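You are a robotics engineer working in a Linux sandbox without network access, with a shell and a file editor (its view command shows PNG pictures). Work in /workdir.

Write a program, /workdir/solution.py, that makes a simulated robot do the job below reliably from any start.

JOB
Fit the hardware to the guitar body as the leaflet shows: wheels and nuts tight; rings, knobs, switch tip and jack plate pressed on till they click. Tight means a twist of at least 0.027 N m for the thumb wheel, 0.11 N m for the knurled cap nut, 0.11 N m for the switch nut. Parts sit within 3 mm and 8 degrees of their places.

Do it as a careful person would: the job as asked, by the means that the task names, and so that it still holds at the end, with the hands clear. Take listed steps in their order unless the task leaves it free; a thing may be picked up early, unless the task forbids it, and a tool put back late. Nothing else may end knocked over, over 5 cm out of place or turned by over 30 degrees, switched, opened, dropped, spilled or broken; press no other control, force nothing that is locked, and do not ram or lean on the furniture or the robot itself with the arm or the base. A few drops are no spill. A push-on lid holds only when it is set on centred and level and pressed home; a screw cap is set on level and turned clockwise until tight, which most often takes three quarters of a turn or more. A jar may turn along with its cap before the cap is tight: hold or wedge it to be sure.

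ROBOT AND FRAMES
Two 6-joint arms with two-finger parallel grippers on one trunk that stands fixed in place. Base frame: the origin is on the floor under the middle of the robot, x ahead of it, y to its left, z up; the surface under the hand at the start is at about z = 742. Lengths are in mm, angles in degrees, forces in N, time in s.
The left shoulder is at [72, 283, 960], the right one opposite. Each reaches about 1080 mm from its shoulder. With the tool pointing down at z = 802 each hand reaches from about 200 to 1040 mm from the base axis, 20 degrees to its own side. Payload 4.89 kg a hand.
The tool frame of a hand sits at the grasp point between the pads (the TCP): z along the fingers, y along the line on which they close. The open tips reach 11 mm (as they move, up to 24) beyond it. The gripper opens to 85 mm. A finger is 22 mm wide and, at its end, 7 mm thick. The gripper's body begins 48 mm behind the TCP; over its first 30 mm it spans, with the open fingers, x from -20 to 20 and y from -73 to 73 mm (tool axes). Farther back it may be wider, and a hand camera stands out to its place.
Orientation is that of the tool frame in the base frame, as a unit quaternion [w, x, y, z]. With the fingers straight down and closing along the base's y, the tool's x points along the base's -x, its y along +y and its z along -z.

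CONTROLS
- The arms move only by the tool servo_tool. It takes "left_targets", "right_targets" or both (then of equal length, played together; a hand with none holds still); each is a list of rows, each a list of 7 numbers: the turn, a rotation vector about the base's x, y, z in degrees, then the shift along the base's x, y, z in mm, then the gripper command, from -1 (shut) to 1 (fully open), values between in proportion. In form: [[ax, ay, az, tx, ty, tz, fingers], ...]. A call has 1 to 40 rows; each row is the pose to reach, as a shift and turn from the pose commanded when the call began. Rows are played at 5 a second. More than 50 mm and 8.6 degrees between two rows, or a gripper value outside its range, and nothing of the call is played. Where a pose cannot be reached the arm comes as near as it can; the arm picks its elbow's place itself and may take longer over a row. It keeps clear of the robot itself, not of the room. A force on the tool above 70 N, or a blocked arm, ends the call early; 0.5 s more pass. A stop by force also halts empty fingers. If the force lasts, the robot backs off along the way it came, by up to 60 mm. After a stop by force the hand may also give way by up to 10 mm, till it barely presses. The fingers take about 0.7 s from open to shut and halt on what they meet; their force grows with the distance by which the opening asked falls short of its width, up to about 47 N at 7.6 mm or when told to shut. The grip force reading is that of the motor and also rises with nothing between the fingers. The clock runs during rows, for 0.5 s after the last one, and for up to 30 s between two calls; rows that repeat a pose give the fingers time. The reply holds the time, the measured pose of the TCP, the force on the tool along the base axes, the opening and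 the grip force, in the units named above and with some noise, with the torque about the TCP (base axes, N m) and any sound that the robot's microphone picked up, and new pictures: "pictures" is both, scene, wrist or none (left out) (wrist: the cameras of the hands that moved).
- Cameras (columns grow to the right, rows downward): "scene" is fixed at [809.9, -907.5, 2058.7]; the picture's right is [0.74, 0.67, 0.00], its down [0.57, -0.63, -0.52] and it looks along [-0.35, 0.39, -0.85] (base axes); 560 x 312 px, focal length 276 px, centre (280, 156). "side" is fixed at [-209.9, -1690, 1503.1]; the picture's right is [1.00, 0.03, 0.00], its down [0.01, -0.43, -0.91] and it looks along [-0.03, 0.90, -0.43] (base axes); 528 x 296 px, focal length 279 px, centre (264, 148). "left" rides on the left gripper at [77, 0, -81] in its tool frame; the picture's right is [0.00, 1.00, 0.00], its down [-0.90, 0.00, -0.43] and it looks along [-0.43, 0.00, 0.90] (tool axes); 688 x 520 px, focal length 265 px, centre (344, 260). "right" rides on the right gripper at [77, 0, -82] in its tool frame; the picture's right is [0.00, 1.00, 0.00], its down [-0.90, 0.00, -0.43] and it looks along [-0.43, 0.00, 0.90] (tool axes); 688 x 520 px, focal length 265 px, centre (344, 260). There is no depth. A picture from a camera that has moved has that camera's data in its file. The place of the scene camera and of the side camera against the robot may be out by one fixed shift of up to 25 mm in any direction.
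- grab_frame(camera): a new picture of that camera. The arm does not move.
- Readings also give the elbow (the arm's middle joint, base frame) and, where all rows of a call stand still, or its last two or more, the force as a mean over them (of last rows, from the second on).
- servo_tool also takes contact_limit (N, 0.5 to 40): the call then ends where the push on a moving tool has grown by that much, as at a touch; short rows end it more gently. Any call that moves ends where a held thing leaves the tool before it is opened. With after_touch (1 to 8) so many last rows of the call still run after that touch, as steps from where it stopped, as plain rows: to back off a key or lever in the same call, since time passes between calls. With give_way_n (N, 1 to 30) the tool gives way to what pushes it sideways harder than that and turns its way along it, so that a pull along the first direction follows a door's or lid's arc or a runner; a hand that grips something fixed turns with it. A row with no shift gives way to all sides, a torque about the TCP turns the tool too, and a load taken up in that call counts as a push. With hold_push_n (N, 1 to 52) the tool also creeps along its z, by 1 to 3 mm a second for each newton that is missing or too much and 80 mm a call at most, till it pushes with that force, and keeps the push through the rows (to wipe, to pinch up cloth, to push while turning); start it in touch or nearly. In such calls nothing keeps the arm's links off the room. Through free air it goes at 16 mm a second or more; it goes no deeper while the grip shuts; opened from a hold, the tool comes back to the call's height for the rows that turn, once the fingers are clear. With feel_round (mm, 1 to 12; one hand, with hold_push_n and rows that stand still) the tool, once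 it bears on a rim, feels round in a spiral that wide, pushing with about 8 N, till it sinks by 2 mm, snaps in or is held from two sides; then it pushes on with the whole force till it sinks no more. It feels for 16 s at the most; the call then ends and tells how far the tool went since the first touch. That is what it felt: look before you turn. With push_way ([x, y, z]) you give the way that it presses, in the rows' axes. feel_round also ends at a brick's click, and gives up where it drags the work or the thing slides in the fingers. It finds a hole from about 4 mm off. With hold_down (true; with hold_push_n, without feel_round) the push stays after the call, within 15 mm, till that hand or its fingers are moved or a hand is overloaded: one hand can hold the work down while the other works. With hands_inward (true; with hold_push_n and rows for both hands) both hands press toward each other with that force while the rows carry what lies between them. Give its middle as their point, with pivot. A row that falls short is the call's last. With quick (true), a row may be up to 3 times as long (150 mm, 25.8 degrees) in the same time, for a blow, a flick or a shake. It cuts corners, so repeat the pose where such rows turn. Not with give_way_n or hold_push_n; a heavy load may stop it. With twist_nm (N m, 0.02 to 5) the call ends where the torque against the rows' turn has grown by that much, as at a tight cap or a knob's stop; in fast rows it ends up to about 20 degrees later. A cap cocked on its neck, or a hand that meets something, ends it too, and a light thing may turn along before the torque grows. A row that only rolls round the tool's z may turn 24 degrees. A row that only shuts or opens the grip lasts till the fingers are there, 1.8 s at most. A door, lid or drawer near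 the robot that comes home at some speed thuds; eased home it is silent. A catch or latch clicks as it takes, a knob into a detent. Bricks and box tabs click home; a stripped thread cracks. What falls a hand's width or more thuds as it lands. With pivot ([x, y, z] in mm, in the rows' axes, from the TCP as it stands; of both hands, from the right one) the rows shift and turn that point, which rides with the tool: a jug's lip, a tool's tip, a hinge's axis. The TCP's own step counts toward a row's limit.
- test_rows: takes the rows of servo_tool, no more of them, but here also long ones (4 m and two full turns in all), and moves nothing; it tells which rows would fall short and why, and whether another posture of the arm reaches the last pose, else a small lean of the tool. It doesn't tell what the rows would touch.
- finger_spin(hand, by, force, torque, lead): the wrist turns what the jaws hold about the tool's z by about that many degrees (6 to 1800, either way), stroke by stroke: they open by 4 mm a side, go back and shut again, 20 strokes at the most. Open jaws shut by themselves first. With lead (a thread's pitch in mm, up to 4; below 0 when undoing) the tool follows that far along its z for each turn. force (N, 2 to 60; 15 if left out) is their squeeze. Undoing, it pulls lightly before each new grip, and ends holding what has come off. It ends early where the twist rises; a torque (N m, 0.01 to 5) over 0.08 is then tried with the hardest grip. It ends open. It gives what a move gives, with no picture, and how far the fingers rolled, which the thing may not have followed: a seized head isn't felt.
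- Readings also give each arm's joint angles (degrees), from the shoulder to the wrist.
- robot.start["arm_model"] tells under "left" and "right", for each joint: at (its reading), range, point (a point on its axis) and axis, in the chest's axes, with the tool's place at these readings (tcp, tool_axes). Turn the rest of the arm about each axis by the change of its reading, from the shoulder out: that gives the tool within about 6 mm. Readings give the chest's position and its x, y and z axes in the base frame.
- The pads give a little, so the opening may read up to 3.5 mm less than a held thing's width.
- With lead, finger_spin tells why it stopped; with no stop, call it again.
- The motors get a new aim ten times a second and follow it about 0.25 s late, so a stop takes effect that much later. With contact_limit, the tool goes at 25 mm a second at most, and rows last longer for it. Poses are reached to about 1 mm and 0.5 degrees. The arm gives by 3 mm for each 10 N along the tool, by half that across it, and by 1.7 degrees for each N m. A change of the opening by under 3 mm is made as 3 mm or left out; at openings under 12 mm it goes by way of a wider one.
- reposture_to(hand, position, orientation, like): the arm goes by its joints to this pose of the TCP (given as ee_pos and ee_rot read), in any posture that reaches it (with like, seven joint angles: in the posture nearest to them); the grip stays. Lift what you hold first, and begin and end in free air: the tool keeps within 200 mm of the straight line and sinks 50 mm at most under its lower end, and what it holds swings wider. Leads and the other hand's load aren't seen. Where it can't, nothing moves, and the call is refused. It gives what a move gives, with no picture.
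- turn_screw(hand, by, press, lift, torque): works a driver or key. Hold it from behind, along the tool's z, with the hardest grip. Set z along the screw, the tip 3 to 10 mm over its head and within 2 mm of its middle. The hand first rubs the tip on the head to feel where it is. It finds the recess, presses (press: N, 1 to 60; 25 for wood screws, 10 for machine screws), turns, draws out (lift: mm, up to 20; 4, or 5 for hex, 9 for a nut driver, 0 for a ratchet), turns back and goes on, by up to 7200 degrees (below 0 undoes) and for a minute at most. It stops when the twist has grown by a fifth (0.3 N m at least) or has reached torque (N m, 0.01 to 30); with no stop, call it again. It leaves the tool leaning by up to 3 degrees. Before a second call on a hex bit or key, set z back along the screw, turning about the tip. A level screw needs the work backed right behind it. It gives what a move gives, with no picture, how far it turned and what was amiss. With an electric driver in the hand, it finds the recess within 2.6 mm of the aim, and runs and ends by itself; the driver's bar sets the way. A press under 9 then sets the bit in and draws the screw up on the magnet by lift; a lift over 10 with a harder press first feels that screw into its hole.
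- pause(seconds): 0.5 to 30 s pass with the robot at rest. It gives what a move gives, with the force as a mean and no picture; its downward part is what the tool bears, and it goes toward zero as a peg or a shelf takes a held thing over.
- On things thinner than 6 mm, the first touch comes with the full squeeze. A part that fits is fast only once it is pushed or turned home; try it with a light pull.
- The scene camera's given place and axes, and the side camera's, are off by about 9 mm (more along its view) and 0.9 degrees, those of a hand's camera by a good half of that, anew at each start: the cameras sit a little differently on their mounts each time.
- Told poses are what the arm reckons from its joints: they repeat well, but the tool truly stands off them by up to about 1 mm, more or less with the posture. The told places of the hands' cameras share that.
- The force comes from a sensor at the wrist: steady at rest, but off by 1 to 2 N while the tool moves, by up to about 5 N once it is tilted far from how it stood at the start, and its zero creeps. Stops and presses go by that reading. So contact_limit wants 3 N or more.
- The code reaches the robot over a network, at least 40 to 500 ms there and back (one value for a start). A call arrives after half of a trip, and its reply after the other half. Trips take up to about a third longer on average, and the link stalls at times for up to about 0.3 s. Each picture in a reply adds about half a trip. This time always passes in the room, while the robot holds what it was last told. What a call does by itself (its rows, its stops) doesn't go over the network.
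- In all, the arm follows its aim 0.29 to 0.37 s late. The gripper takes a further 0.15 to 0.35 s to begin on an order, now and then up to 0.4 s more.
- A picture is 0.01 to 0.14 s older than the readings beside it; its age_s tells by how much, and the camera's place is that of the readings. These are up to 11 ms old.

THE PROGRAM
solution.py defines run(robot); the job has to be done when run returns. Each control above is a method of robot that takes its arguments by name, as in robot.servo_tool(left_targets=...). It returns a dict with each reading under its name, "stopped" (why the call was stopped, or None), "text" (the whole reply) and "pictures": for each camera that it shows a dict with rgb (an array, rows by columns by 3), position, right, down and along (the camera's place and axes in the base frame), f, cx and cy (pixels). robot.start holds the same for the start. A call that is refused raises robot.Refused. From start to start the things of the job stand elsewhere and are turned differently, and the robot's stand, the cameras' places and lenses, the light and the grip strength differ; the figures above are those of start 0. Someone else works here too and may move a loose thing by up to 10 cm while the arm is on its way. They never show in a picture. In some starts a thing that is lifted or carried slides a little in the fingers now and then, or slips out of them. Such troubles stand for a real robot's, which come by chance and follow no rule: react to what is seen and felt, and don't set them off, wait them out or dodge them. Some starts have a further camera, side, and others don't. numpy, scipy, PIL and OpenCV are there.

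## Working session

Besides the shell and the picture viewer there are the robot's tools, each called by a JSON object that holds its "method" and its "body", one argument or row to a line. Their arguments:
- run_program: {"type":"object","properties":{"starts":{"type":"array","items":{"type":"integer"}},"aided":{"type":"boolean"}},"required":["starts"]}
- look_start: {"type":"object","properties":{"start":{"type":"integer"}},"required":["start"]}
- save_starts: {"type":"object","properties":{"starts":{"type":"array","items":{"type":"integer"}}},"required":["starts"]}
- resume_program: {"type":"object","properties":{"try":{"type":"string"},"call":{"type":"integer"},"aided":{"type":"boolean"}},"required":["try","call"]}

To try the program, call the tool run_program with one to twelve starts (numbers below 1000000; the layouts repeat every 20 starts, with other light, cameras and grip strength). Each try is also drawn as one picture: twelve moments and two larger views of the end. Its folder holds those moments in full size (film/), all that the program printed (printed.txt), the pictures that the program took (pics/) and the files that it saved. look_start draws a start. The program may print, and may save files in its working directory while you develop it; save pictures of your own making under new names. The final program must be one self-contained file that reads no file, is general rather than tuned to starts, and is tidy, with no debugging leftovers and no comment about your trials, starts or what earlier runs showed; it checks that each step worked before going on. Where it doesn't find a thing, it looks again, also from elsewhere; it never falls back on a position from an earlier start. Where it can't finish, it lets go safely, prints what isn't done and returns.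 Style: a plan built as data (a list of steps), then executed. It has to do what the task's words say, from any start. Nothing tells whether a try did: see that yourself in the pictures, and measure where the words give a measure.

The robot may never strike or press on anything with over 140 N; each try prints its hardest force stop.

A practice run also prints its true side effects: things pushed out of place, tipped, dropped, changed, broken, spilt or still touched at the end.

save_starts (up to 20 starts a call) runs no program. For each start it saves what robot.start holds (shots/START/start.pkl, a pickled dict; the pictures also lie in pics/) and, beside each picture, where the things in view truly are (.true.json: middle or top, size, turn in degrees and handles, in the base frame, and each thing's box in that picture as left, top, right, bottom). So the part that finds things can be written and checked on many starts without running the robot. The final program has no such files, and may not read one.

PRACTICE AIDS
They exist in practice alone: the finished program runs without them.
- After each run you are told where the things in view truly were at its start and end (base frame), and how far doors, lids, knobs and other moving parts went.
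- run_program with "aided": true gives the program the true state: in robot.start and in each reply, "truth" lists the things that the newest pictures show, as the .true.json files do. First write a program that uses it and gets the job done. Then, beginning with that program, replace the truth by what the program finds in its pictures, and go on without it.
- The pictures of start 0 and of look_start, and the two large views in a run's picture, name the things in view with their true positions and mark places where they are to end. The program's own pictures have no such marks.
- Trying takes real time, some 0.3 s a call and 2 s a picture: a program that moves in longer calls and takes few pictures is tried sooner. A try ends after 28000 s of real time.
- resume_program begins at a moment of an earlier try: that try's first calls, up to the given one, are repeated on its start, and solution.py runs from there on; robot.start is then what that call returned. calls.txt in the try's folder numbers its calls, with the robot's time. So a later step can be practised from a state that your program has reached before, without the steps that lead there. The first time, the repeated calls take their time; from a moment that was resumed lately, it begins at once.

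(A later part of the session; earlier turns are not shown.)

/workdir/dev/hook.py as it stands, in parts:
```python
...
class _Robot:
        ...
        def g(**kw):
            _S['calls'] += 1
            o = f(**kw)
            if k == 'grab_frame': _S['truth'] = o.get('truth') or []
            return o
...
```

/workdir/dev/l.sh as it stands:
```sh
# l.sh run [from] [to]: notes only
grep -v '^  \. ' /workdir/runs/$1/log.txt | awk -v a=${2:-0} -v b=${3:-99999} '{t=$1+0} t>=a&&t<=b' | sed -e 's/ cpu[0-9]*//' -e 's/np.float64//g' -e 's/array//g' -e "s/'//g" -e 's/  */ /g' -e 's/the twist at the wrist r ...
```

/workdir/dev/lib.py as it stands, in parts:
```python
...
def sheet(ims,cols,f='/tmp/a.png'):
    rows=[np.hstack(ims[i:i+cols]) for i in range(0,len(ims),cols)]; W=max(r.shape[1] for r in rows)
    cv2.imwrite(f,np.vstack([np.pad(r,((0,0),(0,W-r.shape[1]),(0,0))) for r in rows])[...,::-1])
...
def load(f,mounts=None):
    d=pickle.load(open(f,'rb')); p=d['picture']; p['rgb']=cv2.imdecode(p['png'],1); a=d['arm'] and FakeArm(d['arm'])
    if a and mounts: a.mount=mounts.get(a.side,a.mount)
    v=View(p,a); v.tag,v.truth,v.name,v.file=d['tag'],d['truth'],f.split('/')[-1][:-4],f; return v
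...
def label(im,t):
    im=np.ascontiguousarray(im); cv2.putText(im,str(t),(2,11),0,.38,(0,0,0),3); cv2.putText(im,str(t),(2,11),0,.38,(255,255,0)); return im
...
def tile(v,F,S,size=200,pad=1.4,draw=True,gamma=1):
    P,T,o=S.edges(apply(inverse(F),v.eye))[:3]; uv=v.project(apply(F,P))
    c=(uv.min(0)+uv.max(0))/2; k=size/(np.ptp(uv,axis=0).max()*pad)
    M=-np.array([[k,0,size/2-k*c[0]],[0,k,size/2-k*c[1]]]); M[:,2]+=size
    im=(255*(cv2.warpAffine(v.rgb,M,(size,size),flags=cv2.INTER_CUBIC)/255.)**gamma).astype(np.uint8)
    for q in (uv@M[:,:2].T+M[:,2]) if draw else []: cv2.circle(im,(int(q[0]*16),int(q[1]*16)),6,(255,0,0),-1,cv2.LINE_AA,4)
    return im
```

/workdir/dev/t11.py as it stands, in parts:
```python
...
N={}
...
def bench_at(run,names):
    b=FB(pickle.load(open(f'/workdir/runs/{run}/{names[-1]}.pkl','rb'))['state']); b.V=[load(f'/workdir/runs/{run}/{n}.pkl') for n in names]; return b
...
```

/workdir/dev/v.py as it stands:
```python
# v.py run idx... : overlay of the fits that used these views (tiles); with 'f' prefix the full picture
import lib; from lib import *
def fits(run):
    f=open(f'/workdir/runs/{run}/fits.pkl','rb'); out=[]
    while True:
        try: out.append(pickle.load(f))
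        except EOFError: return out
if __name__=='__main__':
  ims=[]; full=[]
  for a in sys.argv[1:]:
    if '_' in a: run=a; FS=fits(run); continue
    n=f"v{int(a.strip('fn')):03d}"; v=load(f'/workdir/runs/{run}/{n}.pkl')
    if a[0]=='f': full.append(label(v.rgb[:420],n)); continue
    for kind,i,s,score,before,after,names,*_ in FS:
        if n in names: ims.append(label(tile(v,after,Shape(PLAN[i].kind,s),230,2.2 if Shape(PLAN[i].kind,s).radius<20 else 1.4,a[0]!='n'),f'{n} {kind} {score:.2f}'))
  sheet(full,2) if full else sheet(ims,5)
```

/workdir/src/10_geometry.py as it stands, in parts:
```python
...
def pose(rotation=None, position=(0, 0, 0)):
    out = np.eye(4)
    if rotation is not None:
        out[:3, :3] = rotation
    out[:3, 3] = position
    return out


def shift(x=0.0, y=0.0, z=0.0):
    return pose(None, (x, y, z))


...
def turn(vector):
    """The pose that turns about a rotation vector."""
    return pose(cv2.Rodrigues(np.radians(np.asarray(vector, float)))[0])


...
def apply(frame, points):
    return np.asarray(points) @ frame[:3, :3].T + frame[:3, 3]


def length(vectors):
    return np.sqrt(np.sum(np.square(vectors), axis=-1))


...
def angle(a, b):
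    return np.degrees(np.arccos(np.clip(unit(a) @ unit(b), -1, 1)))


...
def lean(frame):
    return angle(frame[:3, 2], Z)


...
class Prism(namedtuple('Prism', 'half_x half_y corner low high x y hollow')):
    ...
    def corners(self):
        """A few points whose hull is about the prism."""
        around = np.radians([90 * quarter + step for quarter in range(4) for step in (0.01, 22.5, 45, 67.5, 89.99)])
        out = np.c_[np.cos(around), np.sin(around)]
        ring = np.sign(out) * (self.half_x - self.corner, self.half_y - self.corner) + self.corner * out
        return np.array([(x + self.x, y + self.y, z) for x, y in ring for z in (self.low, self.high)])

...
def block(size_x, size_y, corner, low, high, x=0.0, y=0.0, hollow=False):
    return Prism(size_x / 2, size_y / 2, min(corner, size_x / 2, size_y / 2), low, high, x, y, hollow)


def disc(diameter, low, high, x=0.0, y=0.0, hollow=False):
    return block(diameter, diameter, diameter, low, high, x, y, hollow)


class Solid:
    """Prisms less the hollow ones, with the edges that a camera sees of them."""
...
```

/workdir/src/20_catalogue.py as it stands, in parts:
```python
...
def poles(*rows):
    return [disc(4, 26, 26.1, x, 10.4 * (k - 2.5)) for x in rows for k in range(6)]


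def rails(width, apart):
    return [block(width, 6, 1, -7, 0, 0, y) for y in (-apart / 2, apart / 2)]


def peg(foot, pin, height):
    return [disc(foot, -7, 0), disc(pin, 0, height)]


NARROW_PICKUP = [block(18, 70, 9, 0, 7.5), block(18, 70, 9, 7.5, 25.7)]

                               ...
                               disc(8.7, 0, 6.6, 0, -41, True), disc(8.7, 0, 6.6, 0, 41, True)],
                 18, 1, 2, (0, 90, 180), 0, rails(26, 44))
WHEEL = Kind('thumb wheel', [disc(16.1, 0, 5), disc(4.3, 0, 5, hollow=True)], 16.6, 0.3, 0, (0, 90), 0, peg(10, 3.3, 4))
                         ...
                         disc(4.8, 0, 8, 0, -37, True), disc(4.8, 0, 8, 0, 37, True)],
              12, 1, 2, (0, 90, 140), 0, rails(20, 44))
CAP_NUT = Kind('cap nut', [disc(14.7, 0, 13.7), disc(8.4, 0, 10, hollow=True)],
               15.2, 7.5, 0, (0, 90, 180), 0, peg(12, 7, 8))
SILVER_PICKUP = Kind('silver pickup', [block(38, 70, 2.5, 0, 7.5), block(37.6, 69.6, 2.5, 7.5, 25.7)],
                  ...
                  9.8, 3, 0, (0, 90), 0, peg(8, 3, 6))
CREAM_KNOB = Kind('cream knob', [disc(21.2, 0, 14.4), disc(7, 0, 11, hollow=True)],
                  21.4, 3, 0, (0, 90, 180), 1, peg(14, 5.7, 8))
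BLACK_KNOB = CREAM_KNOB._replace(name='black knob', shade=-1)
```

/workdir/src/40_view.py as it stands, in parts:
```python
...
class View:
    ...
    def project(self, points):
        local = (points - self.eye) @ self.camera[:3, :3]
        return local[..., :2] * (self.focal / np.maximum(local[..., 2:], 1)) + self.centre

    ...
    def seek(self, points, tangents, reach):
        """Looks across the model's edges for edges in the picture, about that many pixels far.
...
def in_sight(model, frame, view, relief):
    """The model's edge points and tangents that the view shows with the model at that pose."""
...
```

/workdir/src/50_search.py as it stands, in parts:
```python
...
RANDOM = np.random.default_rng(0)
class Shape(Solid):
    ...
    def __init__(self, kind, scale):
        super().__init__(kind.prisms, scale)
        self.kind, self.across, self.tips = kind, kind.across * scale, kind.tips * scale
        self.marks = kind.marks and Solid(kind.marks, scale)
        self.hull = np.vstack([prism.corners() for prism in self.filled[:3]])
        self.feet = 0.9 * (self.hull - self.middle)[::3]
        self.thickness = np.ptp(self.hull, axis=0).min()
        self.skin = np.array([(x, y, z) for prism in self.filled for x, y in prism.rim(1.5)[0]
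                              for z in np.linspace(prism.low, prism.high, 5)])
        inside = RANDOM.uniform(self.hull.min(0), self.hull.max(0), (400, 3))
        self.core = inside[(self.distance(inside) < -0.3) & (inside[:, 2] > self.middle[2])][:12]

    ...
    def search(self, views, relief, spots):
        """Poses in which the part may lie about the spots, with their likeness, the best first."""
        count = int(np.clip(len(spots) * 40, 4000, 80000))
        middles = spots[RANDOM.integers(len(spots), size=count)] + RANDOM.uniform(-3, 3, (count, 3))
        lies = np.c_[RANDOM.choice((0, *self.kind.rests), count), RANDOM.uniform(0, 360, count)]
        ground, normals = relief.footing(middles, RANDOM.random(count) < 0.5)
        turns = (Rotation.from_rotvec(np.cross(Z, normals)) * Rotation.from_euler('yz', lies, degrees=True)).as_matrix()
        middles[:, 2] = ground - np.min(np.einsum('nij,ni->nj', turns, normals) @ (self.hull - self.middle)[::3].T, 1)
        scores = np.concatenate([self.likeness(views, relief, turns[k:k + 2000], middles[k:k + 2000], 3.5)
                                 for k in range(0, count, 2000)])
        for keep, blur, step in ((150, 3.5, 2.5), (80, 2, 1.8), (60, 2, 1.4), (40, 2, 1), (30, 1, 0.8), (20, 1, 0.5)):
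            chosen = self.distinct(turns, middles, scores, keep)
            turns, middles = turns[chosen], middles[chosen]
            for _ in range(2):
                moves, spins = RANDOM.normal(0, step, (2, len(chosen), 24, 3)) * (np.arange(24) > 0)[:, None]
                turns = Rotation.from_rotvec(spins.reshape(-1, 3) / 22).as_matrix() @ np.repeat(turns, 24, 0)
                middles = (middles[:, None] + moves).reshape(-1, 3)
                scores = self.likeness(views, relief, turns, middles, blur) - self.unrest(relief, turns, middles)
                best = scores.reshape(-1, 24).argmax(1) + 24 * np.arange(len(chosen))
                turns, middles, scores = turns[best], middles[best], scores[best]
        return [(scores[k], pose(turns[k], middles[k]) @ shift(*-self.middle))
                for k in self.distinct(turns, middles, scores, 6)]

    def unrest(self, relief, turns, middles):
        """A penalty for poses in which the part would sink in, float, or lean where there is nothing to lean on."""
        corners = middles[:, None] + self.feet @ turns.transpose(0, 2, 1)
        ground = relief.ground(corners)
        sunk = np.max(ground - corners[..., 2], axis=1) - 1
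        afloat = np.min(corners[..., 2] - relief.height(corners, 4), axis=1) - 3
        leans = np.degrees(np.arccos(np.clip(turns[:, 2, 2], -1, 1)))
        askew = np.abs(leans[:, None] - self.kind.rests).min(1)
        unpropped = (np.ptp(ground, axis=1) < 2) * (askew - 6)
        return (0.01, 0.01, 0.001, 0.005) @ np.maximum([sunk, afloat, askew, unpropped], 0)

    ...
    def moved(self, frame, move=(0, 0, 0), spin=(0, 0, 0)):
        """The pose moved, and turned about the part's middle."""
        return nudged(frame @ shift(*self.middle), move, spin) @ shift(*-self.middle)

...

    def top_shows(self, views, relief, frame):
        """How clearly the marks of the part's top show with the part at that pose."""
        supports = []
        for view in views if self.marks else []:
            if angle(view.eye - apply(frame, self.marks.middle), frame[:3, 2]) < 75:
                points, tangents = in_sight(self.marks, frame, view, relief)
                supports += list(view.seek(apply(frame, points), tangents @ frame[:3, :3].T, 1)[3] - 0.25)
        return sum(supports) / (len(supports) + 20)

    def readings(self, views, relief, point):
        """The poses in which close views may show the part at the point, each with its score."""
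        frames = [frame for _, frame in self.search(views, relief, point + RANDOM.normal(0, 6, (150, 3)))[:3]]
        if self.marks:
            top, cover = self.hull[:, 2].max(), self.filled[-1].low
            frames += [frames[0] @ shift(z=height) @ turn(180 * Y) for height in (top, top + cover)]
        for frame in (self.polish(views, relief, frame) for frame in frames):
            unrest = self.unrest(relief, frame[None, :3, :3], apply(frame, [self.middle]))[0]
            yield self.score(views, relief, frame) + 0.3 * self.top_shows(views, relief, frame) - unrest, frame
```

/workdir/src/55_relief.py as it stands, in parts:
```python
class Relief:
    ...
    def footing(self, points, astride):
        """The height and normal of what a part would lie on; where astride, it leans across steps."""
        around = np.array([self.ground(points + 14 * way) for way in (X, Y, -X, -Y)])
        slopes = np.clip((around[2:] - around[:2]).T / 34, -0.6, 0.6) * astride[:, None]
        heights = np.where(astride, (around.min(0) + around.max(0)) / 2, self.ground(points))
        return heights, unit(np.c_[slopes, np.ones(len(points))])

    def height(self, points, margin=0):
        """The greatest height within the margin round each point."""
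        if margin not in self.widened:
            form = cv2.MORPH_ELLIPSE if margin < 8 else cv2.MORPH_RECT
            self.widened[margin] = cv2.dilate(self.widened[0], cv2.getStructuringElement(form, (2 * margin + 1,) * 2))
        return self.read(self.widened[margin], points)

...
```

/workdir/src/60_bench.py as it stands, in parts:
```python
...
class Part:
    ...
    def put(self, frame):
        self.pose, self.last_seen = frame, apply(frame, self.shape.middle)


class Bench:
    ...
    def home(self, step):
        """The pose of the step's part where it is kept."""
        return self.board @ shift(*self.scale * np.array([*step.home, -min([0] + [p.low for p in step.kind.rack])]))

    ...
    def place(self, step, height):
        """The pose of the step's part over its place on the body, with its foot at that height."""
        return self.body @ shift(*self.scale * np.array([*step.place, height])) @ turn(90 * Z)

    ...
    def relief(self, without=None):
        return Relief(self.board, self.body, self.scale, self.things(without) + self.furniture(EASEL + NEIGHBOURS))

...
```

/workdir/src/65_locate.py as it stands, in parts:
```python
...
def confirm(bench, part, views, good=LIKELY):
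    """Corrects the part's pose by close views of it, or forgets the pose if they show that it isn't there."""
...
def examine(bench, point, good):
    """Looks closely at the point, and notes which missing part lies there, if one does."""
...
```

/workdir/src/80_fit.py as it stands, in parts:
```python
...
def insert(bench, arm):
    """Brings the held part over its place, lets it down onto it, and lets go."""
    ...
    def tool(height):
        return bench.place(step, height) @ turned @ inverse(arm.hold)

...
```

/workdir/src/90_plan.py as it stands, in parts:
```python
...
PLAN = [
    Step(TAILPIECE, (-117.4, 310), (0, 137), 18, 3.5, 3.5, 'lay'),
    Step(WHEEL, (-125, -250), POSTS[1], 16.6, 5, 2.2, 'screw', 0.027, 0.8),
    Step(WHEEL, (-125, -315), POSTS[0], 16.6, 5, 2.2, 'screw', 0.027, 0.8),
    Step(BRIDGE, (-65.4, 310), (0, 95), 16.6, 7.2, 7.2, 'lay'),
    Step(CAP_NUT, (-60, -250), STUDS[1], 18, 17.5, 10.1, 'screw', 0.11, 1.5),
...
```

```bash
cd /workdir/dev; cat > w.py <<'E'
# w.py RUN:time:name ... : crops round the true place of a thing in the first views after that time
from lib import *
def times(run):
    T={};t=0
    for l in open(f'/workdir/runs/{run}/log.txt'):
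        w=l.split()
        if w[0]=='.' and w[1][0]=='v': T[w[1]]=t
        elif w[0]=='.': t=float(w[1])
    return T
if __name__=='__main__':
  ims=[]
  for a in sys.argv[1:]:
    run,t,name=a.split(':'); run=glob.glob(f'/workdir/runs/*{run}')[-1].split('/')[-1]; T=times(run); got=[]
    for n in [n for n in T if T[n]>float(t)][:6]:
        v=load(f'/workdir/runs/{run}/{n}.pkl'); ts=sorted([x for x in v.truth if name in x['name'] and 'centre' in x],key=lambda x:length(np.array(x['centre'])-v.arm.tool[:3,3]))
        if ts: got.append((length(v.eye-ts[0]['centre']),n,v,ts[0]))
    for d,n,v,x in sorted(got,key=lambda g:g[0])[:2]:
        c=v.project(np.array(x['centre'])); k=230/(265*130/d)
        im=cv2.warpAffine(v.rgb,np.array([[-k,0,115+k*c[0]],[0,-k,115+k*c[1]]]),(230,230),flags=cv2.INTER_CUBIC)
        ims.append(label(im,f'{run[-3:]} {n} {name} tilt {x.get("tilt")}'))
  sheet(ims,6)
E
python3 w.py start301:216:tailpiece start304:340:tailpiece start315:384:bridge start310:350:bridge start313:400:bridge start314:478:bridge start303:770:silver start311:1612:washer start314:2005:washer "start313:2301:narrow" "start315:1017:cap" "start313:584:cap"
```

```text
(no output)
```

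View /tmp/a.png

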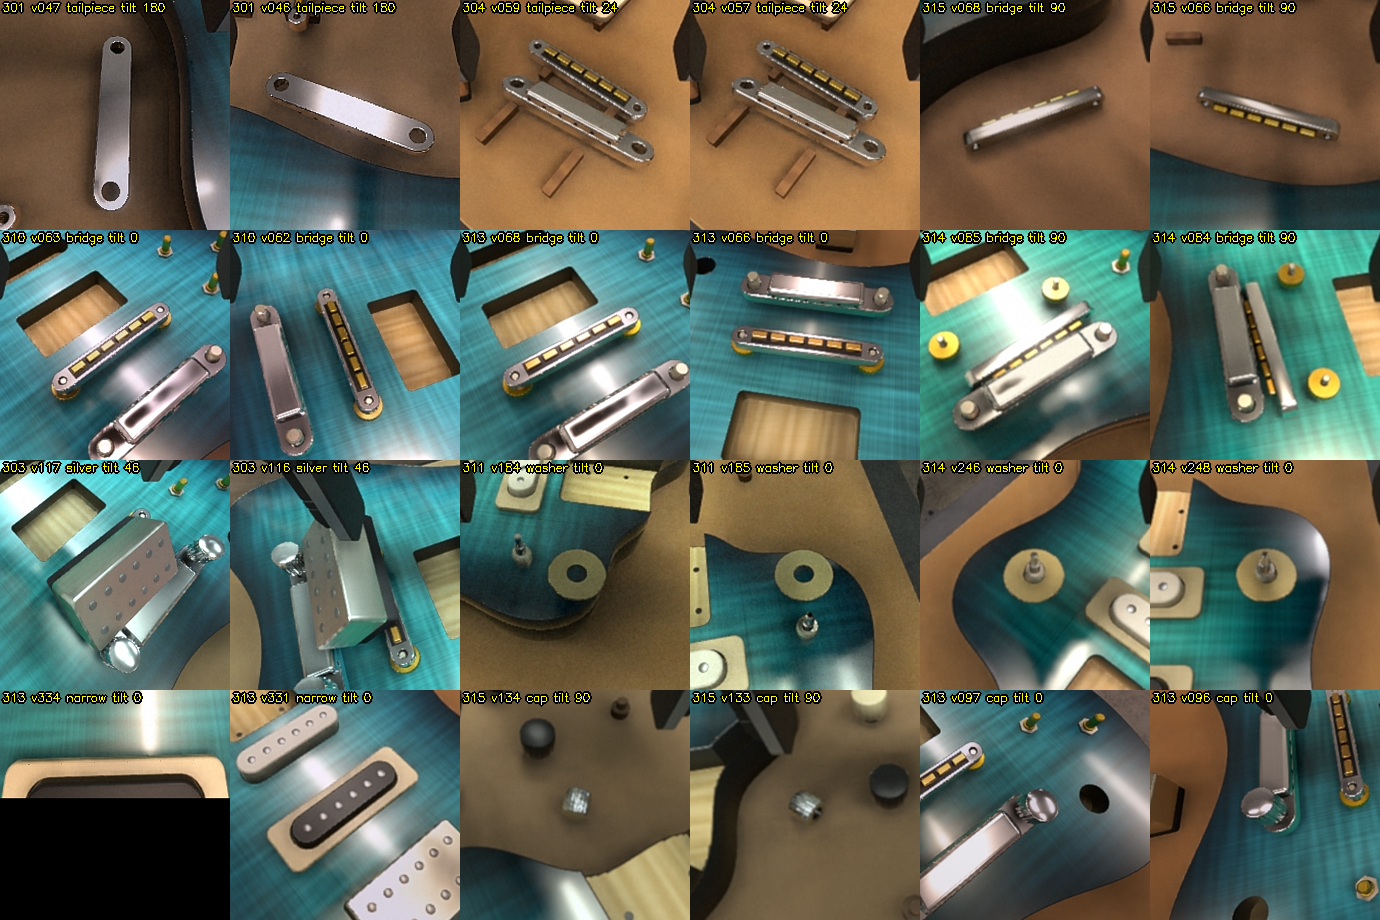

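```bash
cd /workdir; sh dev/l.sh 016_start301 216 930 150 | grep -v -e others -e leads -e STEP | head -24;  sh dev/l.sh 016_start315 384 990 150 | grep -v -e others -e leads -e STEP | head -24; grep ' 928s\| 216s' runs/016_start301/log.txt | head -2
```

```text
216s TROUBLE the tailpiece slipped out of the hand
251s examine tailpiece [v046, v047, v048] 0.71 d [0. 0. 0.] lean 180.0 (tailpiece, ([-0.7, -0.7, 0. ]), 180)
269s inspect tailpiece [v049, v050] 0.58 d [-0.1 0.37 -0.5 ] lean 180.0 (tailpiece, ([-0.6, -1. , 0.5]), 180)
279s took tailpiece 17.6 17.802 174.055 False [-0.19 0.1 0.41] bite 11.0 lean 0 off 0
349s examine tailpiece [v054, v055, v056] 0.67 d [0. 0. 0.] lean 180.0 (tailpiece, ([ 0.3, -0.5, 0.5]), 180)
363s inspect tailpiece [v057, v058] 0.65 d [-0. -0.05 0.01] lean 180.0 (tailpiece, ([ 0.3, -0.4, 0.5]), 180)
374s took tailpiece 17.6 17.802 170.197 False [-0.22 -0.36 -0.27] bite 11.0 lean 0 off 0
444s examine tailpiece [v062, v063, v064] 0.69 d [0. 0. 0.] lean 180.0 (tailpiece, ([-0.5, -0.5, 0.2]), 180)
458s inspect tailpiece [v065, v066] 0.63 d [0.11 0.04 0.14] lean 180.0 (tailpiece, ([-0.6, -0.5, 0. ]), 180)
469s took tailpiece 17.6 17.802 170.224 False [0.06 0.25 0.64] bite 11.0 lean 0 off 0
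540s examine tailpiece [v070, v071, v072] 0.59 d [0. 0. 0.] lean 180.0 (tailpiece, ([-0.4, -0.4, -0.2]), 180)
560s inspect tailpiece [v073, v074] 0.62 d [ 0.15 -0.09 -0.18] lean 180.0 (tailpiece, ([-0.5, -0.3, 0. ]), 180)
574s took tailpiece 17.6 17.802 170.522 False [ 0.15 -0.12 0.03] bite 11.0 lean 0 off 0
653s examine tailpiece [v078, v079, v080] 0.68 d [0. 0. 0.] lean 180.0 (tailpiece, ([0. , 0.2, 0.1]), 180)
668s inspect tailpiece [v081, v082] 0.61 d [ 0.31 0.07 -0.48] lean 180.0 (tailpiece, ([-0.3, 0.2, 0.6]), 180)
682s took tailpiece 17.6 17.802 170.973 False [ 0.31 -0.35 0.04] bite 11.0 lean 0 off 0
753s examine tailpiece [v086, v087, v088] 0.65 d [0. 0. 0.] lean 180.0 (tailpiece, ([-0.2, -0.5, 0. ]), 180)
767s inspect tailpiece [v089, v090] 0.63 d [ 0.17 -0.18 -0.59] lean 180.0 (tailpiece, ([-0.4, -0.3, 0.6]), 180)
779s took tailpiece 17.6 17.802 173.298 False [-0.51 0.02 0.08] bite 9.722 lean 15 off 0
862s examine tailpiece [v094, v095, v096] 0.66 d [0. 0. 0.] lean 180.0 (tailpiece, ([ 0.2, -0.2, 0.1]), 180)
877s inspect tailpiece [v097, v098] 0.61 d [ 0.13 -0.11 -0.57] lean 180.0 (tailpiece, ([ 0.1, -0.1, 0.7]), 180)
890s took tailpiece 17.6 17.802 173.242 False [ 0.38 -0.24 -0.51] bite 9.689 lean 15 off 0
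928s GAVEUP tailpiece too long
384s TROUBLE the bridge slipped out of the hand
420s examine bridge [v066, v067, v068] 0.55 d [0. 0. 0.] lean 90.0 (guitar bridge, ([0. , 0. , 0.6]), 90)
431s inspect bridge [v069, v070] 0.44 d [-0.03 0.18 0.22] lean 90.0 (guitar bridge, ([ 0. , -0.2, 0.3]), 90)
441s took bridge 11.3 11.19 78.668 False [ 0.27 -0.49 0.19] bite 5.313 lean 15 off 7
491s examine bridge [v074, v075, v076] 0.46 d [0. 0. 0.] lean 90.0 (guitar bridge, ([ 1.6, -1.9, 0.7]), 90)
503s inspect bridge [v077, v078] 0.45 d [-0.1 0.15 0.06] lean 90.0 (guitar bridge, ([ 1.7, -2. , 0.7]), 90)
514s took bridge 11.3 11.19 82.342 False [0.4 0.43 0.26] bite 5.284 lean 15 off 0
573s examine bridge [v082, v083, v084] 0.53 d [0. 0. 0.] lean 90.0 (guitar bridge, ([0.3, 0.3, 0.5]), 90)
586s inspect bridge [v085, v086] 0.48 d [-0.06 0.08 -0.09] lean 90.0 (guitar bridge, ([0.4, 0.3, 0.6]), 90)
597s took bridge 11.3 11.19 83.037 False [ 0.21 -0.27 -0.1 ] bite 5.344 lean 15 off 0
656s examine bridge [v090, v091, v092] 0.53 d [0. 0. 0.] lean 90.0 (guitar bridge, ([-0.4, 0.5, 0.9]), 90)
669s inspect bridge [v093, v094] 0.51 d [-0.04 0.09 0.05] lean 90.0 (guitar bridge, ([-0.3, 0.4, 0.9]), 90)
680s took bridge 11.3 11.19 78.265 False [ 0.4 -0.03 0.37] bite 4.903 lean 15 off 7
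730s examine bridge [v098, v099, v100] 0.53 d [0. 0. 0.] lean 90.0 (guitar bridge, ([-0.4, 0.9, 0.7]), 90)
742s inspect bridge [v101, v102] 0.54 d [0.18 0.24 0.47] lean 90.0 (guitar bridge, ([-0.5, 0.7, 0.3]), 90)
752s took bridge 11.3 11.19 82.988 False [0.09 0. 0.29] bite 5.391 lean 15 off 7
803s examine bridge [v106, v107, v108] 0.49 d [0. 0. 0.] lean 90.0 (guitar bridge, ([-0.2, 0.8, 0.5]), 90)
815s inspect bridge [v109, v110] 0.48 d [-0.08 0.34 0.89] lean 90.0 (guitar bridge, ([-0.1, 0.5, -0.4]), 90)
827s took bridge 11.3 11.19 79.742 False [-0.21 -0.49 0.21] bite 5.844 lean 15 off 7
877s examine bridge [v114, v115, v116] 0.50 d [0. 0. 0.] lean 90.0 (guitar bridge, ([-0.6, 0.2, 0.8]), 90)
889s inspect bridge [v117, v118] 0.58 d [-0.14 0.16 0.36] lean 90.0 (guitar bridge, ([-0.4, 0.1, 0.4]), 90)
900s took bridge 11.3 11.19 83.115 False [-0.33 -0.35 0.17] bite 5.378 lean 15 off 7
950s examine bridge [v122, v123, v124] 0.50 d [0. 0. 0.] lean 90.0 (guitar bridge, ([-0.3, 0.3, 0.4]), 90)
961s inspect bridge [v125, v126] 0.52 d [ 0.25 -0.1 -0.33] lean 90.0 (guitar bridge, ([-0.5, 0.4, 0.8]), 90)
```

```bash
cd /workdir; cat dev/t11.py dev/t10.py dev/ed.py; sh dev/l.sh 016_start313 400 455 200; sh dev/l.sh 016_start304 205 380 170 | grep -v -e leads -e others
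```

```text
# re-run logged inspect fits with the present code
from v import *
import lib
N={}
def nt(k,*a): N[k]=a
lib.note=nt
SH={}
class FB(Bench):
    def __init__(s,state):
        s.body,s.board,s.scale,parts,s.mounts=state
        if s.scale not in SH: SH[s.scale]={st.kind.name:Shape(st.kind,s.scale) for st in PLAN}
        s.parts=[Part(st,SH[s.scale][st.kind.name],s.home(st)) for st in PLAN]
        for p,q in zip(s.parts,parts): p.pose,p.last_seen,p.fitted=q
    def views(s,*a): return s.V
    def nearest_worker(s,p): return None
def bench_at(run,names):
    b=FB(pickle.load(open(f'/workdir/runs/{run}/{names[-1]}.pkl','rb'))['state']); b.V=[load(f'/workdir/runs/{run}/{n}.pkl') for n in names]; return b
if __name__=='__main__':
  for run in sys.argv[2:]:
    out=[]
    for kind,i,s,score,before,after,names,*_ in fits(run):
        if kind!=sys.argv[1]: continue
        b=bench_at(run,names); p=b.parts[i]
        if kind=='inspect': p.put(before); confirm(b,p,b.V)
        else: examine(b,apply(after,p.shape.middle),9)
        out.append(f'{names[0][1:]}{N[kind][0].name[:3]} {score:.2f}>{N[kind][1]:.2f}'.replace('0.','.'))
    print(run,*out,sep=' | ',flush=True)
# grasp planning from truth on all layouts
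import lib; from lib import *
import tab
NM={'wide silver pickup':6,'black pickup':7,'white pickup':8}
def bench_for(n):
    st=pickle.load(open(f'/workdir/shots/{n}/start.pkl','rb')); b=Bench(FakeRobot(st)); T=tab.things(n); p,e,loc,z=tab.board(T); s=p[3]
    b.set_body(shift(p[0],p[1],z)@turn(Z*p[2])@shift(.4,-4*s,42*s),s); sh={k.kind.name:Shape(k.kind,s) for k in PLAN}; b.parts=[Part(k,sh[k.kind.name],b.home(k)) for k in PLAN]
    b.workers=[a for a in b.arms if b.vantage(a,apply(b.body,(30,0,0)),190,0) is not None]
    R=b.relief()
    for t in T:
        if t['name'] in NM:
            q=b.parts[NM[t['name']]]; c=np.array(t['centre'])
            tilt=turn(Y*90) if t['tilt']==90 else np.eye(4); nn=R.footing(c[None],np.array([True]))[1][0]
            if 0<t['tilt']<90 and nn[2]>.999: nn=unit((c-b.board[:3,3])*(1,0,0))
            q.put(shift(*c)@turn(unit(np.cross(Z,nn))*(t['tilt'] if t['tilt']<90 else 0))@turn(Z*t['yaw'])@tilt@shift(*-q.shape.middle))
    return b
if __name__=='__main__':
  for n in map(int,sys.argv[1:]):
    b=bench_for(n); out=f'{n} '; t0=time.time()
    for q in b.parts:
        g=choose_grasp(b,q,b.workers)
        if not g: out+=f' [{q.name} NONE]'
        elif g.cost<13: out+=g.arm.side[0]
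        else:
            out+=f' [{q.name} {g.arm.side[0]} c{g.cost:.0f} lean{angle(g.tool[:3,2],-Z):.0f} w{g.width:.0f}+{g.opening-g.width:.0f}'
            if not g.direct:
                a=g.arm; a.part,a.hold,a.width,a.aim=q,g.hold,g.width,g.tool; q.pose=None
                try: F=best_spot(b,a); out+=f' ->{apply(inverse(b.board),(F@g.hold)[:3,3]).round()} l{lean(F@g.hold):.0f} t{angle(F[:3,2],-Z):.0f}'; a.fingers=0; a.aim=nudged(a.aim,15*Z); G=pose(a.aim[:3,:3],F[:3,3]+25*Z); b.route(a,G,8); a.aim=G; b.route(a,nudged(F,15*Z),8)
                except Trouble as e: out+=str(e)
                a.part=None
            out+=']'
        q.put(b.place(q.step,q.step.seat)); q.fitted=True
    print(out,f'{time.time()-t0:.0f}s',flush=True)
def sub(f, a, b, n=1):
    f='/workdir/'+(f if '/' in f else [g for g in __import__('glob').glob('src/*.py',root_dir='/workdir') if g.startswith('src/'+f)][0])
    s=open(f).read(); assert a in s, (f,a); open(f,'w').write(s.replace(a,b) if n==0 else s.replace(a,b,n))
def cut(f, a, z, b):
    """replace from the start of a up to (not including) z; z=None: to the end"""
    f='/workdir/'+(f if '/' in f else [g for g in __import__('glob').glob('src/*.py',root_dir='/workdir') if g.startswith('src/'+f)][0])
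    s=open(f).read(); i=s.index(a); j=len(s) if z is None else s.index(z,i+1); open(f,'w').write(s[:i]+b+s[j:])
401s TROUBLE the bridge slipped out of the hand
401s STEP bridge
414s leads [((0.62), bridge, ([-1., 90., 56.])), ((0.59), bridge, ([-2., 92., 56.])), ((0.53), bridge, ([ 1., 92., 54.])), ((0.51), bridge, ([ 9., 91., 52.]))]
434s examine bridge [v066, v067, v068] 0.57 d [0. 0. 0.] lean 140.7 (guitar bridge, ([-0.9, -1.4, 2.5]), 0)
434s others [((0.56), bridge, 90), ((0.56), bridge, 90), ((0.57), bridge, 141)]
445s inspect bridge [v069, v070] 0.46 d [-0.36 -0.23 -0.49] lean 141.5 (guitar bridge, ([-0.7, -1.1, 3.1]), 0)
445s TROUBLE no hand can get at the bridge
445s STEP bridge
454s inspect bridge [v071, v072] 0.46 d [-0.06 0.02 0.04] lean 141.4 (guitar bridge, ([-0.6, -1.2, 3. ]), 0)
454s TROUBLE no hand can get at the bridge
454s STEP bridge
212s inspect tailpiece [v041, v042] 0.55 d [ 0.41 -0.32 0.2 ] lean 0.0 (tailpiece, ([-0.2, 0.1, 1.1]), 0)
220s took tailpiece 17.5 17.651 1.388 True [-0.2 -0.29 0.24] bite 5.492 lean 0 off 0
225s TROUBLE the tailpiece slipped out of the hand
225s STEP tailpiece
260s examine tailpiece [v046, v047, v048] 0.51 d [0. 0. 0.] lean 180.0 (tailpiece, ([0.3, 0. , 4.7]), 24)
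275s inspect tailpiece [v049, v050] 0.42 d [ 1.72 -0.44 -2.62] lean 180.0 (tailpiece, ([-1.4, 0.4, 7.3]), 24)
286s took tailpiece 16.7 17.651 188.024 False [ 0.06 -0.05 -0.27] bite 4.15 lean 30 off 28
313s TROUBLE the tailpiece slipped out of the hand
313s STEP tailpiece
351s examine tailpiece [v054, v055, v056] 0.45 d [0. 0. 0.] lean 180.0 (tailpiece, ([-0.4, -0.7, 4.8]), 24)
365s inspect tailpiece [v057, v058] 0.36 d [ 1.57 -0.42 -2.72] lean 180.0 (tailpiece, ([-2. , -0.3, 7.5]), 24)
365s TROUBLE no hand can get at the tailpiece
365s STEP tailpiece
379s inspect tailpiece [v059, v060] 0.30 d [ 2.35 -0.11 -4.47] lean 180.0 (tailpiece, ([-4.4, -0.2, 12. ]), 24)
379s TROUBLE the tailpiece is not where it was
379s STEP tailpiece
```

```bash
cd /workdir/dev; cat > t14.py <<'E'
# score of an absent part on its empty rack / empty place, from the close views of neighbours
from t11 import *
import collections
R=collections.defaultdict(list)
for run in sys.argv[1:]:
    for kind,i,s,score,before,after,names,*_ in fits(run)[::2]:
        if kind!='inspect': continue
        b=bench_at(run,names)
        for p in b.parts:
            if p.pose is None: continue
            old=p.pose
            for what,F in [('home',b.home(p.step))]+[('place',b.place(p.step,h)) for h in (p.step.seat,p.step.meets)]:
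                if length((old-F)[:2,3])>30 and length((F-after)[:2,3])<70 and (what=='place' or p.step.kind.rack):
                    p.put(F); confirm(b,p,b.V); R[p.name,what].append(N['inspect'][1]); p.put(old)
for k,v in sorted(R.items()): print(*k,len(v),np.sort(v)[::-1][:4])
E
time python3 t14.py 016_start300 016_start311 016_start314 016_start309
```

```text
black knob home 3 [-0.16 -0.18 -0.19]
black knob place 32 [0.11 0.09 0.07 0.06]
black pickup place 6 [0.15 0.11 0.11 0.07]
bridge home 2 [-0.02 -0.04]
bridge place 18 [0.2  0.15 0.14 0.13]
cap nut home 13 [0.2  0.19 0.18 0.18]
cap nut place 60 [0.27 0.25 0.25 0.24]
cream knob home 7 [0.08 0.06 0.05 0.05]
cream knob place 8 [-0.07 -0.11 -0.12 -0.13]
jack plate home 3 [0.12 0.11 0.06]
narrow ring home 3 [-0.03 -0.04 -0.07]
narrow ring place 48 [0.33 0.33 0.31 0.3 ]
silver pickup place 32 [0.46 0.36 0.34 0.32]
switch nut place 12 [0.24 0.2  0.18 0.14]
switch tip home 3 [0.2  0.05 0.02]
switch tip place 20 [0.27 0.12 0.09 0.09]
switch washer place 10 [ 0.04  0.04 -0.1  -0.12]
tailpiece home 4 [-0.01 -0.04 -0.05 -0.05]
thumb wheel home 26 [0.17 0.13 0.13 0.13]
thumb wheel place 8 [0.14 0.11 0.09 0.06]
white pickup place 6 [0.2  0.19 0.15 0.01]
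wide ring home 2 [0.09 0.05]
wide ring place 48 [0.3  0.3  0.29 0.29]
real	0m20.960s
user	0m21.151s
sys	0m0.353s
```

```bash
cd /workdir/dev; cat t12.py; cat > mk.py <<'E'
# collect distinct examine cases with truth -> cases.pkl
from v import *
KEY={'tailpiece':'tailpiece','thumb wheel':'thumb wheel','bridge':'guitar bridge','cap nut':'cap nut','silver pickup':'silver pickup','black pickup':'black pickup','white pickup':'white pickup','wide ring':'wide pickup ring','narrow ring':'narrow pickup ring','jack plate':'jack plate','switch washer':'washer','switch nut':'switch nut','switch tip':'switch tip','cream knob':'cream knob','black knob':'black knob'}
C=[]
for d in sorted(glob.glob('/workdir/runs/01[5-9]_*')+glob.glob('/workdir/runs/0[2-9]*')):
    run=d.split('/')[-1]; seen=[]
    try: FS=fits(run)
    except Exception: continue
    for kind,i,s,score,before,after,names,*_ in FS:
        if kind!='examine' or i>19: continue
        nm=PLAN[i].kind.name; c=after[:3,3]
        T=[t for n in names for t in pickle.load(open(f'{d}/{n}.pkl','rb'))['truth'] if KEY[nm] in t['name'] and 'centre' in t and length(np.array(t['centre'])-c)<32]
        if not T or any(n==nm and length(np.array(T[0]['centre'])-p)<3 for n,p in seen) or sum(n==nm for n,p in seen)>2: continue
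        seen.append((nm,np.array(T[0]['centre']))); C.append((run,i,names,T[0],score,after))
pickle.dump(C,open('cases.pkl','wb')); print(len(C))
import collections; print(collections.Counter((PLAN[c[1]].kind.name,c[3]['tilt']//30*30) for c in C))
E
python3 mk.py; python3 - <<'E'
import pickle,glob
print({t['name'] for f in glob.glob('/workdir/runs/016_start303/v4[0-4]*.pkl') for t in pickle.load(open(f,'rb'))['truth']})
E
```

```text
# replay examine fits; compare with truth
from t11 import *
for run in sys.argv[1:]:
    out=[]
    for kind,i,s,score,before,after,names,*_ in fits(run):
        if kind!='examine': continue
        b=bench_at(run,names); p=b.parts[i]; examine(b,apply(after,p.shape.middle),9); q,sc,F=N[kind][:3]; c=apply(F,q.shape.middle)
        ts=[t for v in b.V for t in v.truth if all(w in t['name'] for w in q.name.split())]
        t=min(ts,key=lambda t:length(t['centre']-c)) if ts else None; e=length(t['centre']-c) if t else -1
        out.append(f'{names[0][1:]}{q.name[:3]} {score:.2f}>{sc:.2f}'.replace('0.','.')+(' X' if e>20 else f' e{e:.0f} l{lean(F):.0f}/{t["tilt"]}' if t and (e>2.5 or abs(lean(F)-t['tilt'])>4) else ''))
    print(run[9:],*out,sep=' | ',flush=True)
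248
Counter({('silver pickup', 0): 29, ('white pickup', 0): 27, ('black pickup', 0): 25, ('jack plate', 0): 25, ('black pickup', 90): 17, ('thumb wheel', 0): 17, ('switch washer', 0): 15, ('cap nut', 0): 14, ('white pickup', 90): 12, ('narrow ring', 0): 11, ('cream knob', 0): 8, ('tailpiece', 0): 6, ('black knob', 0): 5, ('wide ring', 0): 5, ('bridge', 0): 4, ('bridge', 90): 4, ('jack plate', 30): 3, ('tailpiece', 180): 3, ('switch nut', 0): 3, ('black knob', 180): 3, ('cap nut', 90): 3, ('switch washer', 180): 2, ('switch tip', 0): 2, ('silver pickup', 60): 1, ('wide ring', 30): 1, ('narrow ring', 30): 1, ('cream knob', 180): 1, ('black knob', 120): 1})
{'white pickup', 'wide pickup ring', 'cream knob', 'tailpiece', 'black knob', 'switch nut', 'wide silver pickup', 'narrow pickup ring', 'guitar bridge', 'switch washer', 'thumb wheel', 'switch tip', 'jack plate', 'black pickup', 'knurled cap nut'}
```

```bash
cd /workdir/dev; cat > t15.py <<'E'
# replay examine on the collected cases (args: half index, name filters); prints the wrong ones
from t11 import *
C=pickle.load(open('cases.pkl','rb')); k=int(sys.argv[1]); out=[]; t0=time.time(); n=0
C=[c for j,c in enumerate(C) if (any(a in PLAN[c[1]].kind.name for a in sys.argv[2:]) if sys.argv[2:] else c[3]['tilt'] or int(c[2][0][1:])>42 or j%4==0)]
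for run,i,names,t,score,after in C[k::2]:
    b=bench_at(run,names); p=b.parts[i]; n+=1
    examine(b,np.array(t['centre'])+RANDOM.normal(0,2,3),*[9]*(examine.__code__.co_argcount-2)); q,sc,F=N['examine'][:3]; e=length(t['centre']-apply(F,q.shape.middle))
    dl=min(abs(lean(F)-t['tilt']),abs(180-lean(F)-t['tilt']) if q.name.split()[-1] in('ring','washer','wheel') or q.name=='switch nut' else 999)
    if e>2.7 or dl>6 or sc<.42 or q.name!=p.name: out.append(f'{run[9:]}{names[0]} {p.name} {sc:.2f} e{e:.0f} l{lean(F):.0f}/{t["tilt"]}')
print(n,f'{time.time()-t0:.0f}s',*out,sep=' | ')
E
export OMP_NUM_THREADS=1 OPENBLAS_NUM_THREADS=1; python3 t15.py 0 & python3 t15.py 1; wait
```

```text
99 | 63s | 301v160 cap nut 0.41 e1 l0/0 | 304v046 tailpiece 0.51 e5 l180/24 | 309v061 thumb wheel 0.72 e1 l6/0 | 309v092 cap nut 0.38 e1 l90/90 | 309v260 narrow ring 0.60 e1 l0/16 | 313v112 cap nut 0.17 e10 l90/0 | 313v476 narrow ring 0.00 e26 l0/0 | 313v560 switch washer 0.59 e0 l0/13 | 314v025 black pickup 0.37 e2 l90/90 | 314v412 cream knob 0.68 e2 l0/180 | 315v132 cap nut 0.35 e1 l90/90
99 | 71s | 303v467 black knob 0.83 e0 l0/180 | 304v054 tailpiece 0.49 e5 l180/24 | 307v138 switch nut 0.58 e1 l0/7 | 310v025 white pickup 0.40 e1 l90/90 | 310v061 bridge 0.60 e4 l90/0 | 313v066 bridge 0.56 e3 l90/0 | 314v083 bridge 0.38 e4 l90/90 | 314v246 switch washer 0.01 e23 l0/0 | 317v467 black knob 0.47 e2 l0/148
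```

```bash
cd /workdir; cp -r src /tmp/src_016; python3 - <<'E'
import sys; sys.path.insert(0,'dev'); from ed import *
# marks
sub('20',"""                 18, 1, 2, (0, 90, 180), 0, rails(26, 44))""","""                 18, 1, 2, (0, 90, 180), 0, rails(26, 44), [block(14, 60, 3, 12.2, 12.3)])""")
sub('20',"""              12, 1, 2, (0, 90, 140), 0, rails(20, 44))""","""              12, 1, 2, (0, 90, 140), 0, rails(20, 44), [block(3.3, 8.4, 0.5, 11.4, 11.5, 0, y) for y in STRINGS])""")
sub('20',"""    return [disc(4, 26, 26.1, x, 10.4 * (k - 2.5)) for x in rows for k in range(6)]
""","""    return [disc(4, 26, 26.1, x, y) for x in rows for y in STRINGS]


def bore(diameter):
    return [disc(diameter, -0.1, 0)]
""")
sub('20',"""NARROW_PICKUP = [""","""STRINGS = 10.4 * (np.arange(6) - 2.5)
NARROW_PICKUP = [""")
sub('20',"(0, 90, 180), 0, peg(12, 7, 8))","(0, 90, 180), 0, peg(12, 7, 8), bore(8.4))")
sub('20',"(0, 90, 180), 1, peg(14, 5.7, 8))","(0, 90, 180), 1, peg(14, 5.7, 8), bore(6))")
sub('20',"disc(7, 0, 11, hollow=True)","disc(6, 0, 11, hollow=True)")
sub('50',"""        self.marks = kind.marks and Solid(kind.marks, scale)
""","""        self.marks = kind.marks and Solid(kind.marks, scale, 0.8)
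""")
sub('50',"""        self.feet = 0.9 * (self.hull - self.middle)[::3]
""","")
sub('50',"""        inside = RANDOM""","""        self.feet = 0.9 * (np.vstack([self.hull[::3], RANDOM.choice(self.skin, 30)]) - self.middle)
        inside = RANDOM""")
cut('50',"        lies = np.c_","        scores = np.conc","""        lies = np.c_[RANDOM.choice((0, *self.kind.rests), count), RANDOM.uniform(0, 360, count)]
        ground, normals = relief.footing(middles, RANDOM.random(count) < 0.5)
        props = np.clip(relief.height(middles, round(self.radius)) - ground, 0, 25) * (RANDOM.random(count) < 0.3)
        lies[:, 0] += RANDOM.uniform(-45, 45, count) * (props > 2)
        turns = (Rotation.from_rotvec(np.cross(Z, normals)) * Rotation.from_euler('yz', lies, degrees=True)).as_matrix()
        middles[:, 2] = ground - np.min(np.einsum('nij,ni->nj', turns, normals) @ (self.hull - self.middle)[::3].T, 1)
        middles[:, 2] += props * RANDOM.random(count)
""")
sub('50',"""        ground = relief.ground(corners)
        sunk = np.max(ground - corners[..., 2], axis=1) - 1
        afloat = np.min(corners[..., 2] - relief.height(corners, 4), axis=1) - 3
""","""        below = relief.height(corners, 4)
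        sunk = np.max(relief.ground(corners) - corners[..., 2], axis=1) - 1
        afloat = np.min(corners[..., 2] - below, axis=1) - 3
""")
sub('50',"np.ptp(ground, axis=1) < 2","np.ptp(below, axis=1) < 2")
cut('50',"    def top_shows","    def readings",'''    def marks_show(self, views, relief, frame):
        """How clearly the marks on the part's top, or on its foot, show with the part at that pose."""
        supports = []
        for view in views if self.marks else []:
            face, middle = apply(frame, [self.marks.middle, self.middle])
            if angle(view.eye - face, face - middle) < 75:
                points, tangents = in_sight(self.marks, frame, view, relief)
                supports += list(view.seek(apply(frame, points), tangents @ frame[:3, :3].T, 1)[3] - 0.25)
        return sum(supports) / (len(supports) + 20)

''')
sub('50',"self.top_shows","self.marks_show")
sub('50',"point + RANDOM.normal(0, 6, (150, 3)))[:3]]","point + RANDOM.normal(0, 6, (250, 3)))[:4]]")
sub('50',"""            top, cover = self.hull[:, 2].max(), self.filled[-1].low
            frames += [frames[0] @ shift(z=height) @ turn(180 * Y) for height in (top, top + cover)]
""","""            frames += [self.moved(frames[0], spin=roll * frames[0][:3, 1]) for roll in (90, -90, 180)]
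            frames.append(frames[-1] @ shift(z=-self.filled[-1].low))
""")
E
cd dev; export OMP_NUM_THREADS=1 OPENBLAS_NUM_THREADS=1; python3 t15.py 0 & python3 t15.py 1; wait
```

```text
99 | 79s | 301v160 cap nut 0.41 e2 l180/0 | 313v112 cap nut 0.51 e1 l180/0 | 313v476 narrow ring 0.01 e30 l0/0 | 314v025 black pickup 0.39 e2 l90/90 | 315v132 cap nut 0.41 e1 l90/90
99 | 91s | 210v028 white pickup 0.44 e4 l82/90 | 303v046 tailpiece 0.65 e1 l9/0 | 307v138 switch nut 0.57 e1 l0/7 | 310v025 white pickup 0.46 e6 l61/90 | 310v061 bridge 0.64 e4 l90/0 | 314v246 switch washer 0.47 e4 l0/0
```

```bash
cd /workdir/dev; cat > t16.py <<'E'
# t16.py 301v160 ...: replay a case, print all readings, tiles
from t11 import *
C=pickle.load(open('cases.pkl','rb')); ims=[]
for a in sys.argv[1:]:
    run,i,names,t,score,after=[c for c in C if c[0][9:]+c[2][0]==a][0]
    b=bench_at(run,names); p=b.parts[i]; examine(b,np.array(t['centre']),*[9]*(examine.__code__.co_argcount-2)); q,sc,F=N['examine'][:3]; R=b.relief(); S=q.shape
    print(a,*[f'{s:.2f}(m{S.marks_show(b.V,R,f):.2f} l{lean(f):.0f} e{length(t["centre"]-apply(f,S.middle)):.0f})' for s,f in S.readings(b.V,R,np.array(t['centre']))])
    ims+=[label(tile(v,F,S,230,2.2 if S.radius<20 else 1.3,k!=1),f'{a} {sc:.2f}') for k,v in enumerate(b.V)]
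sheet(ims,6)
E
python3 t16.py 301v160 313v112 310v025 210v028 310v061 315v132
```

```text
301v160 0.42(m0.00 l0 e1) 0.40(m0.13 l180 e2) 0.33(m0.07 l90 e2) 0.27(m-0.02 l90 e2) 0.21(m0.04 l90 e1) 0.20(m0.04 l90 e1) 0.39(m0.13 l180 e2) 0.39(m0.13 l180 e2)
313v112 0.50(m0.14 l180 e1) 0.49(m0.00 l0 e1) 0.52(m0.00 l0 e1) 0.41(m0.05 l90 e2) 0.28(m0.13 l90 e2) 0.29(m0.02 l90 e2) 0.52(m0.00 l0 e1) 0.52(m0.00 l0 e1)
310v025 0.38(m0.00 l90 e1) 0.39(m-0.14 l26 e11) 0.44(m0.17 l61 e5) 0.34(m-0.18 l31 e10) 0.16(m0.00 l170 e5) 0.22(m-0.22 l7 e5) 0.19(m-0.20 l90 e1) 0.32(m-0.08 l90 e7)
210v028 0.39(m0.00 l90 e2) 0.54(m0.20 l65 e5) 0.36(m-0.22 l27 e8) 0.38(m0.00 l166 e6) 0.24(m0.00 l170 e4) 0.12(m-0.22 l7 e4) 0.17(m-0.20 l90 e2) 0.29(m-0.12 l90 e8)
310v061 0.63(m0.09 l90 e4) 0.60(m0.12 l90 e3) 0.52(m0.00 l141 e3) 0.55(m0.00 l157 e4) 0.51(m0.00 l180 e3) 0.49(m0.27 l0 e3) 0.46(m-0.03 l90 e2) 0.37(m0.20 l90 e9)
315v132 0.33(m-0.07 l90 e2) 0.41(m0.21 l90 e1) 0.32(m0.00 l0 e2) 0.34(m0.14 l180 e2) 0.32(m0.14 l180 e1) 0.33(m0.00 l0 e2) 0.41(m0.20 l90 e1) 0.41(m0.20 l90 e1)
```

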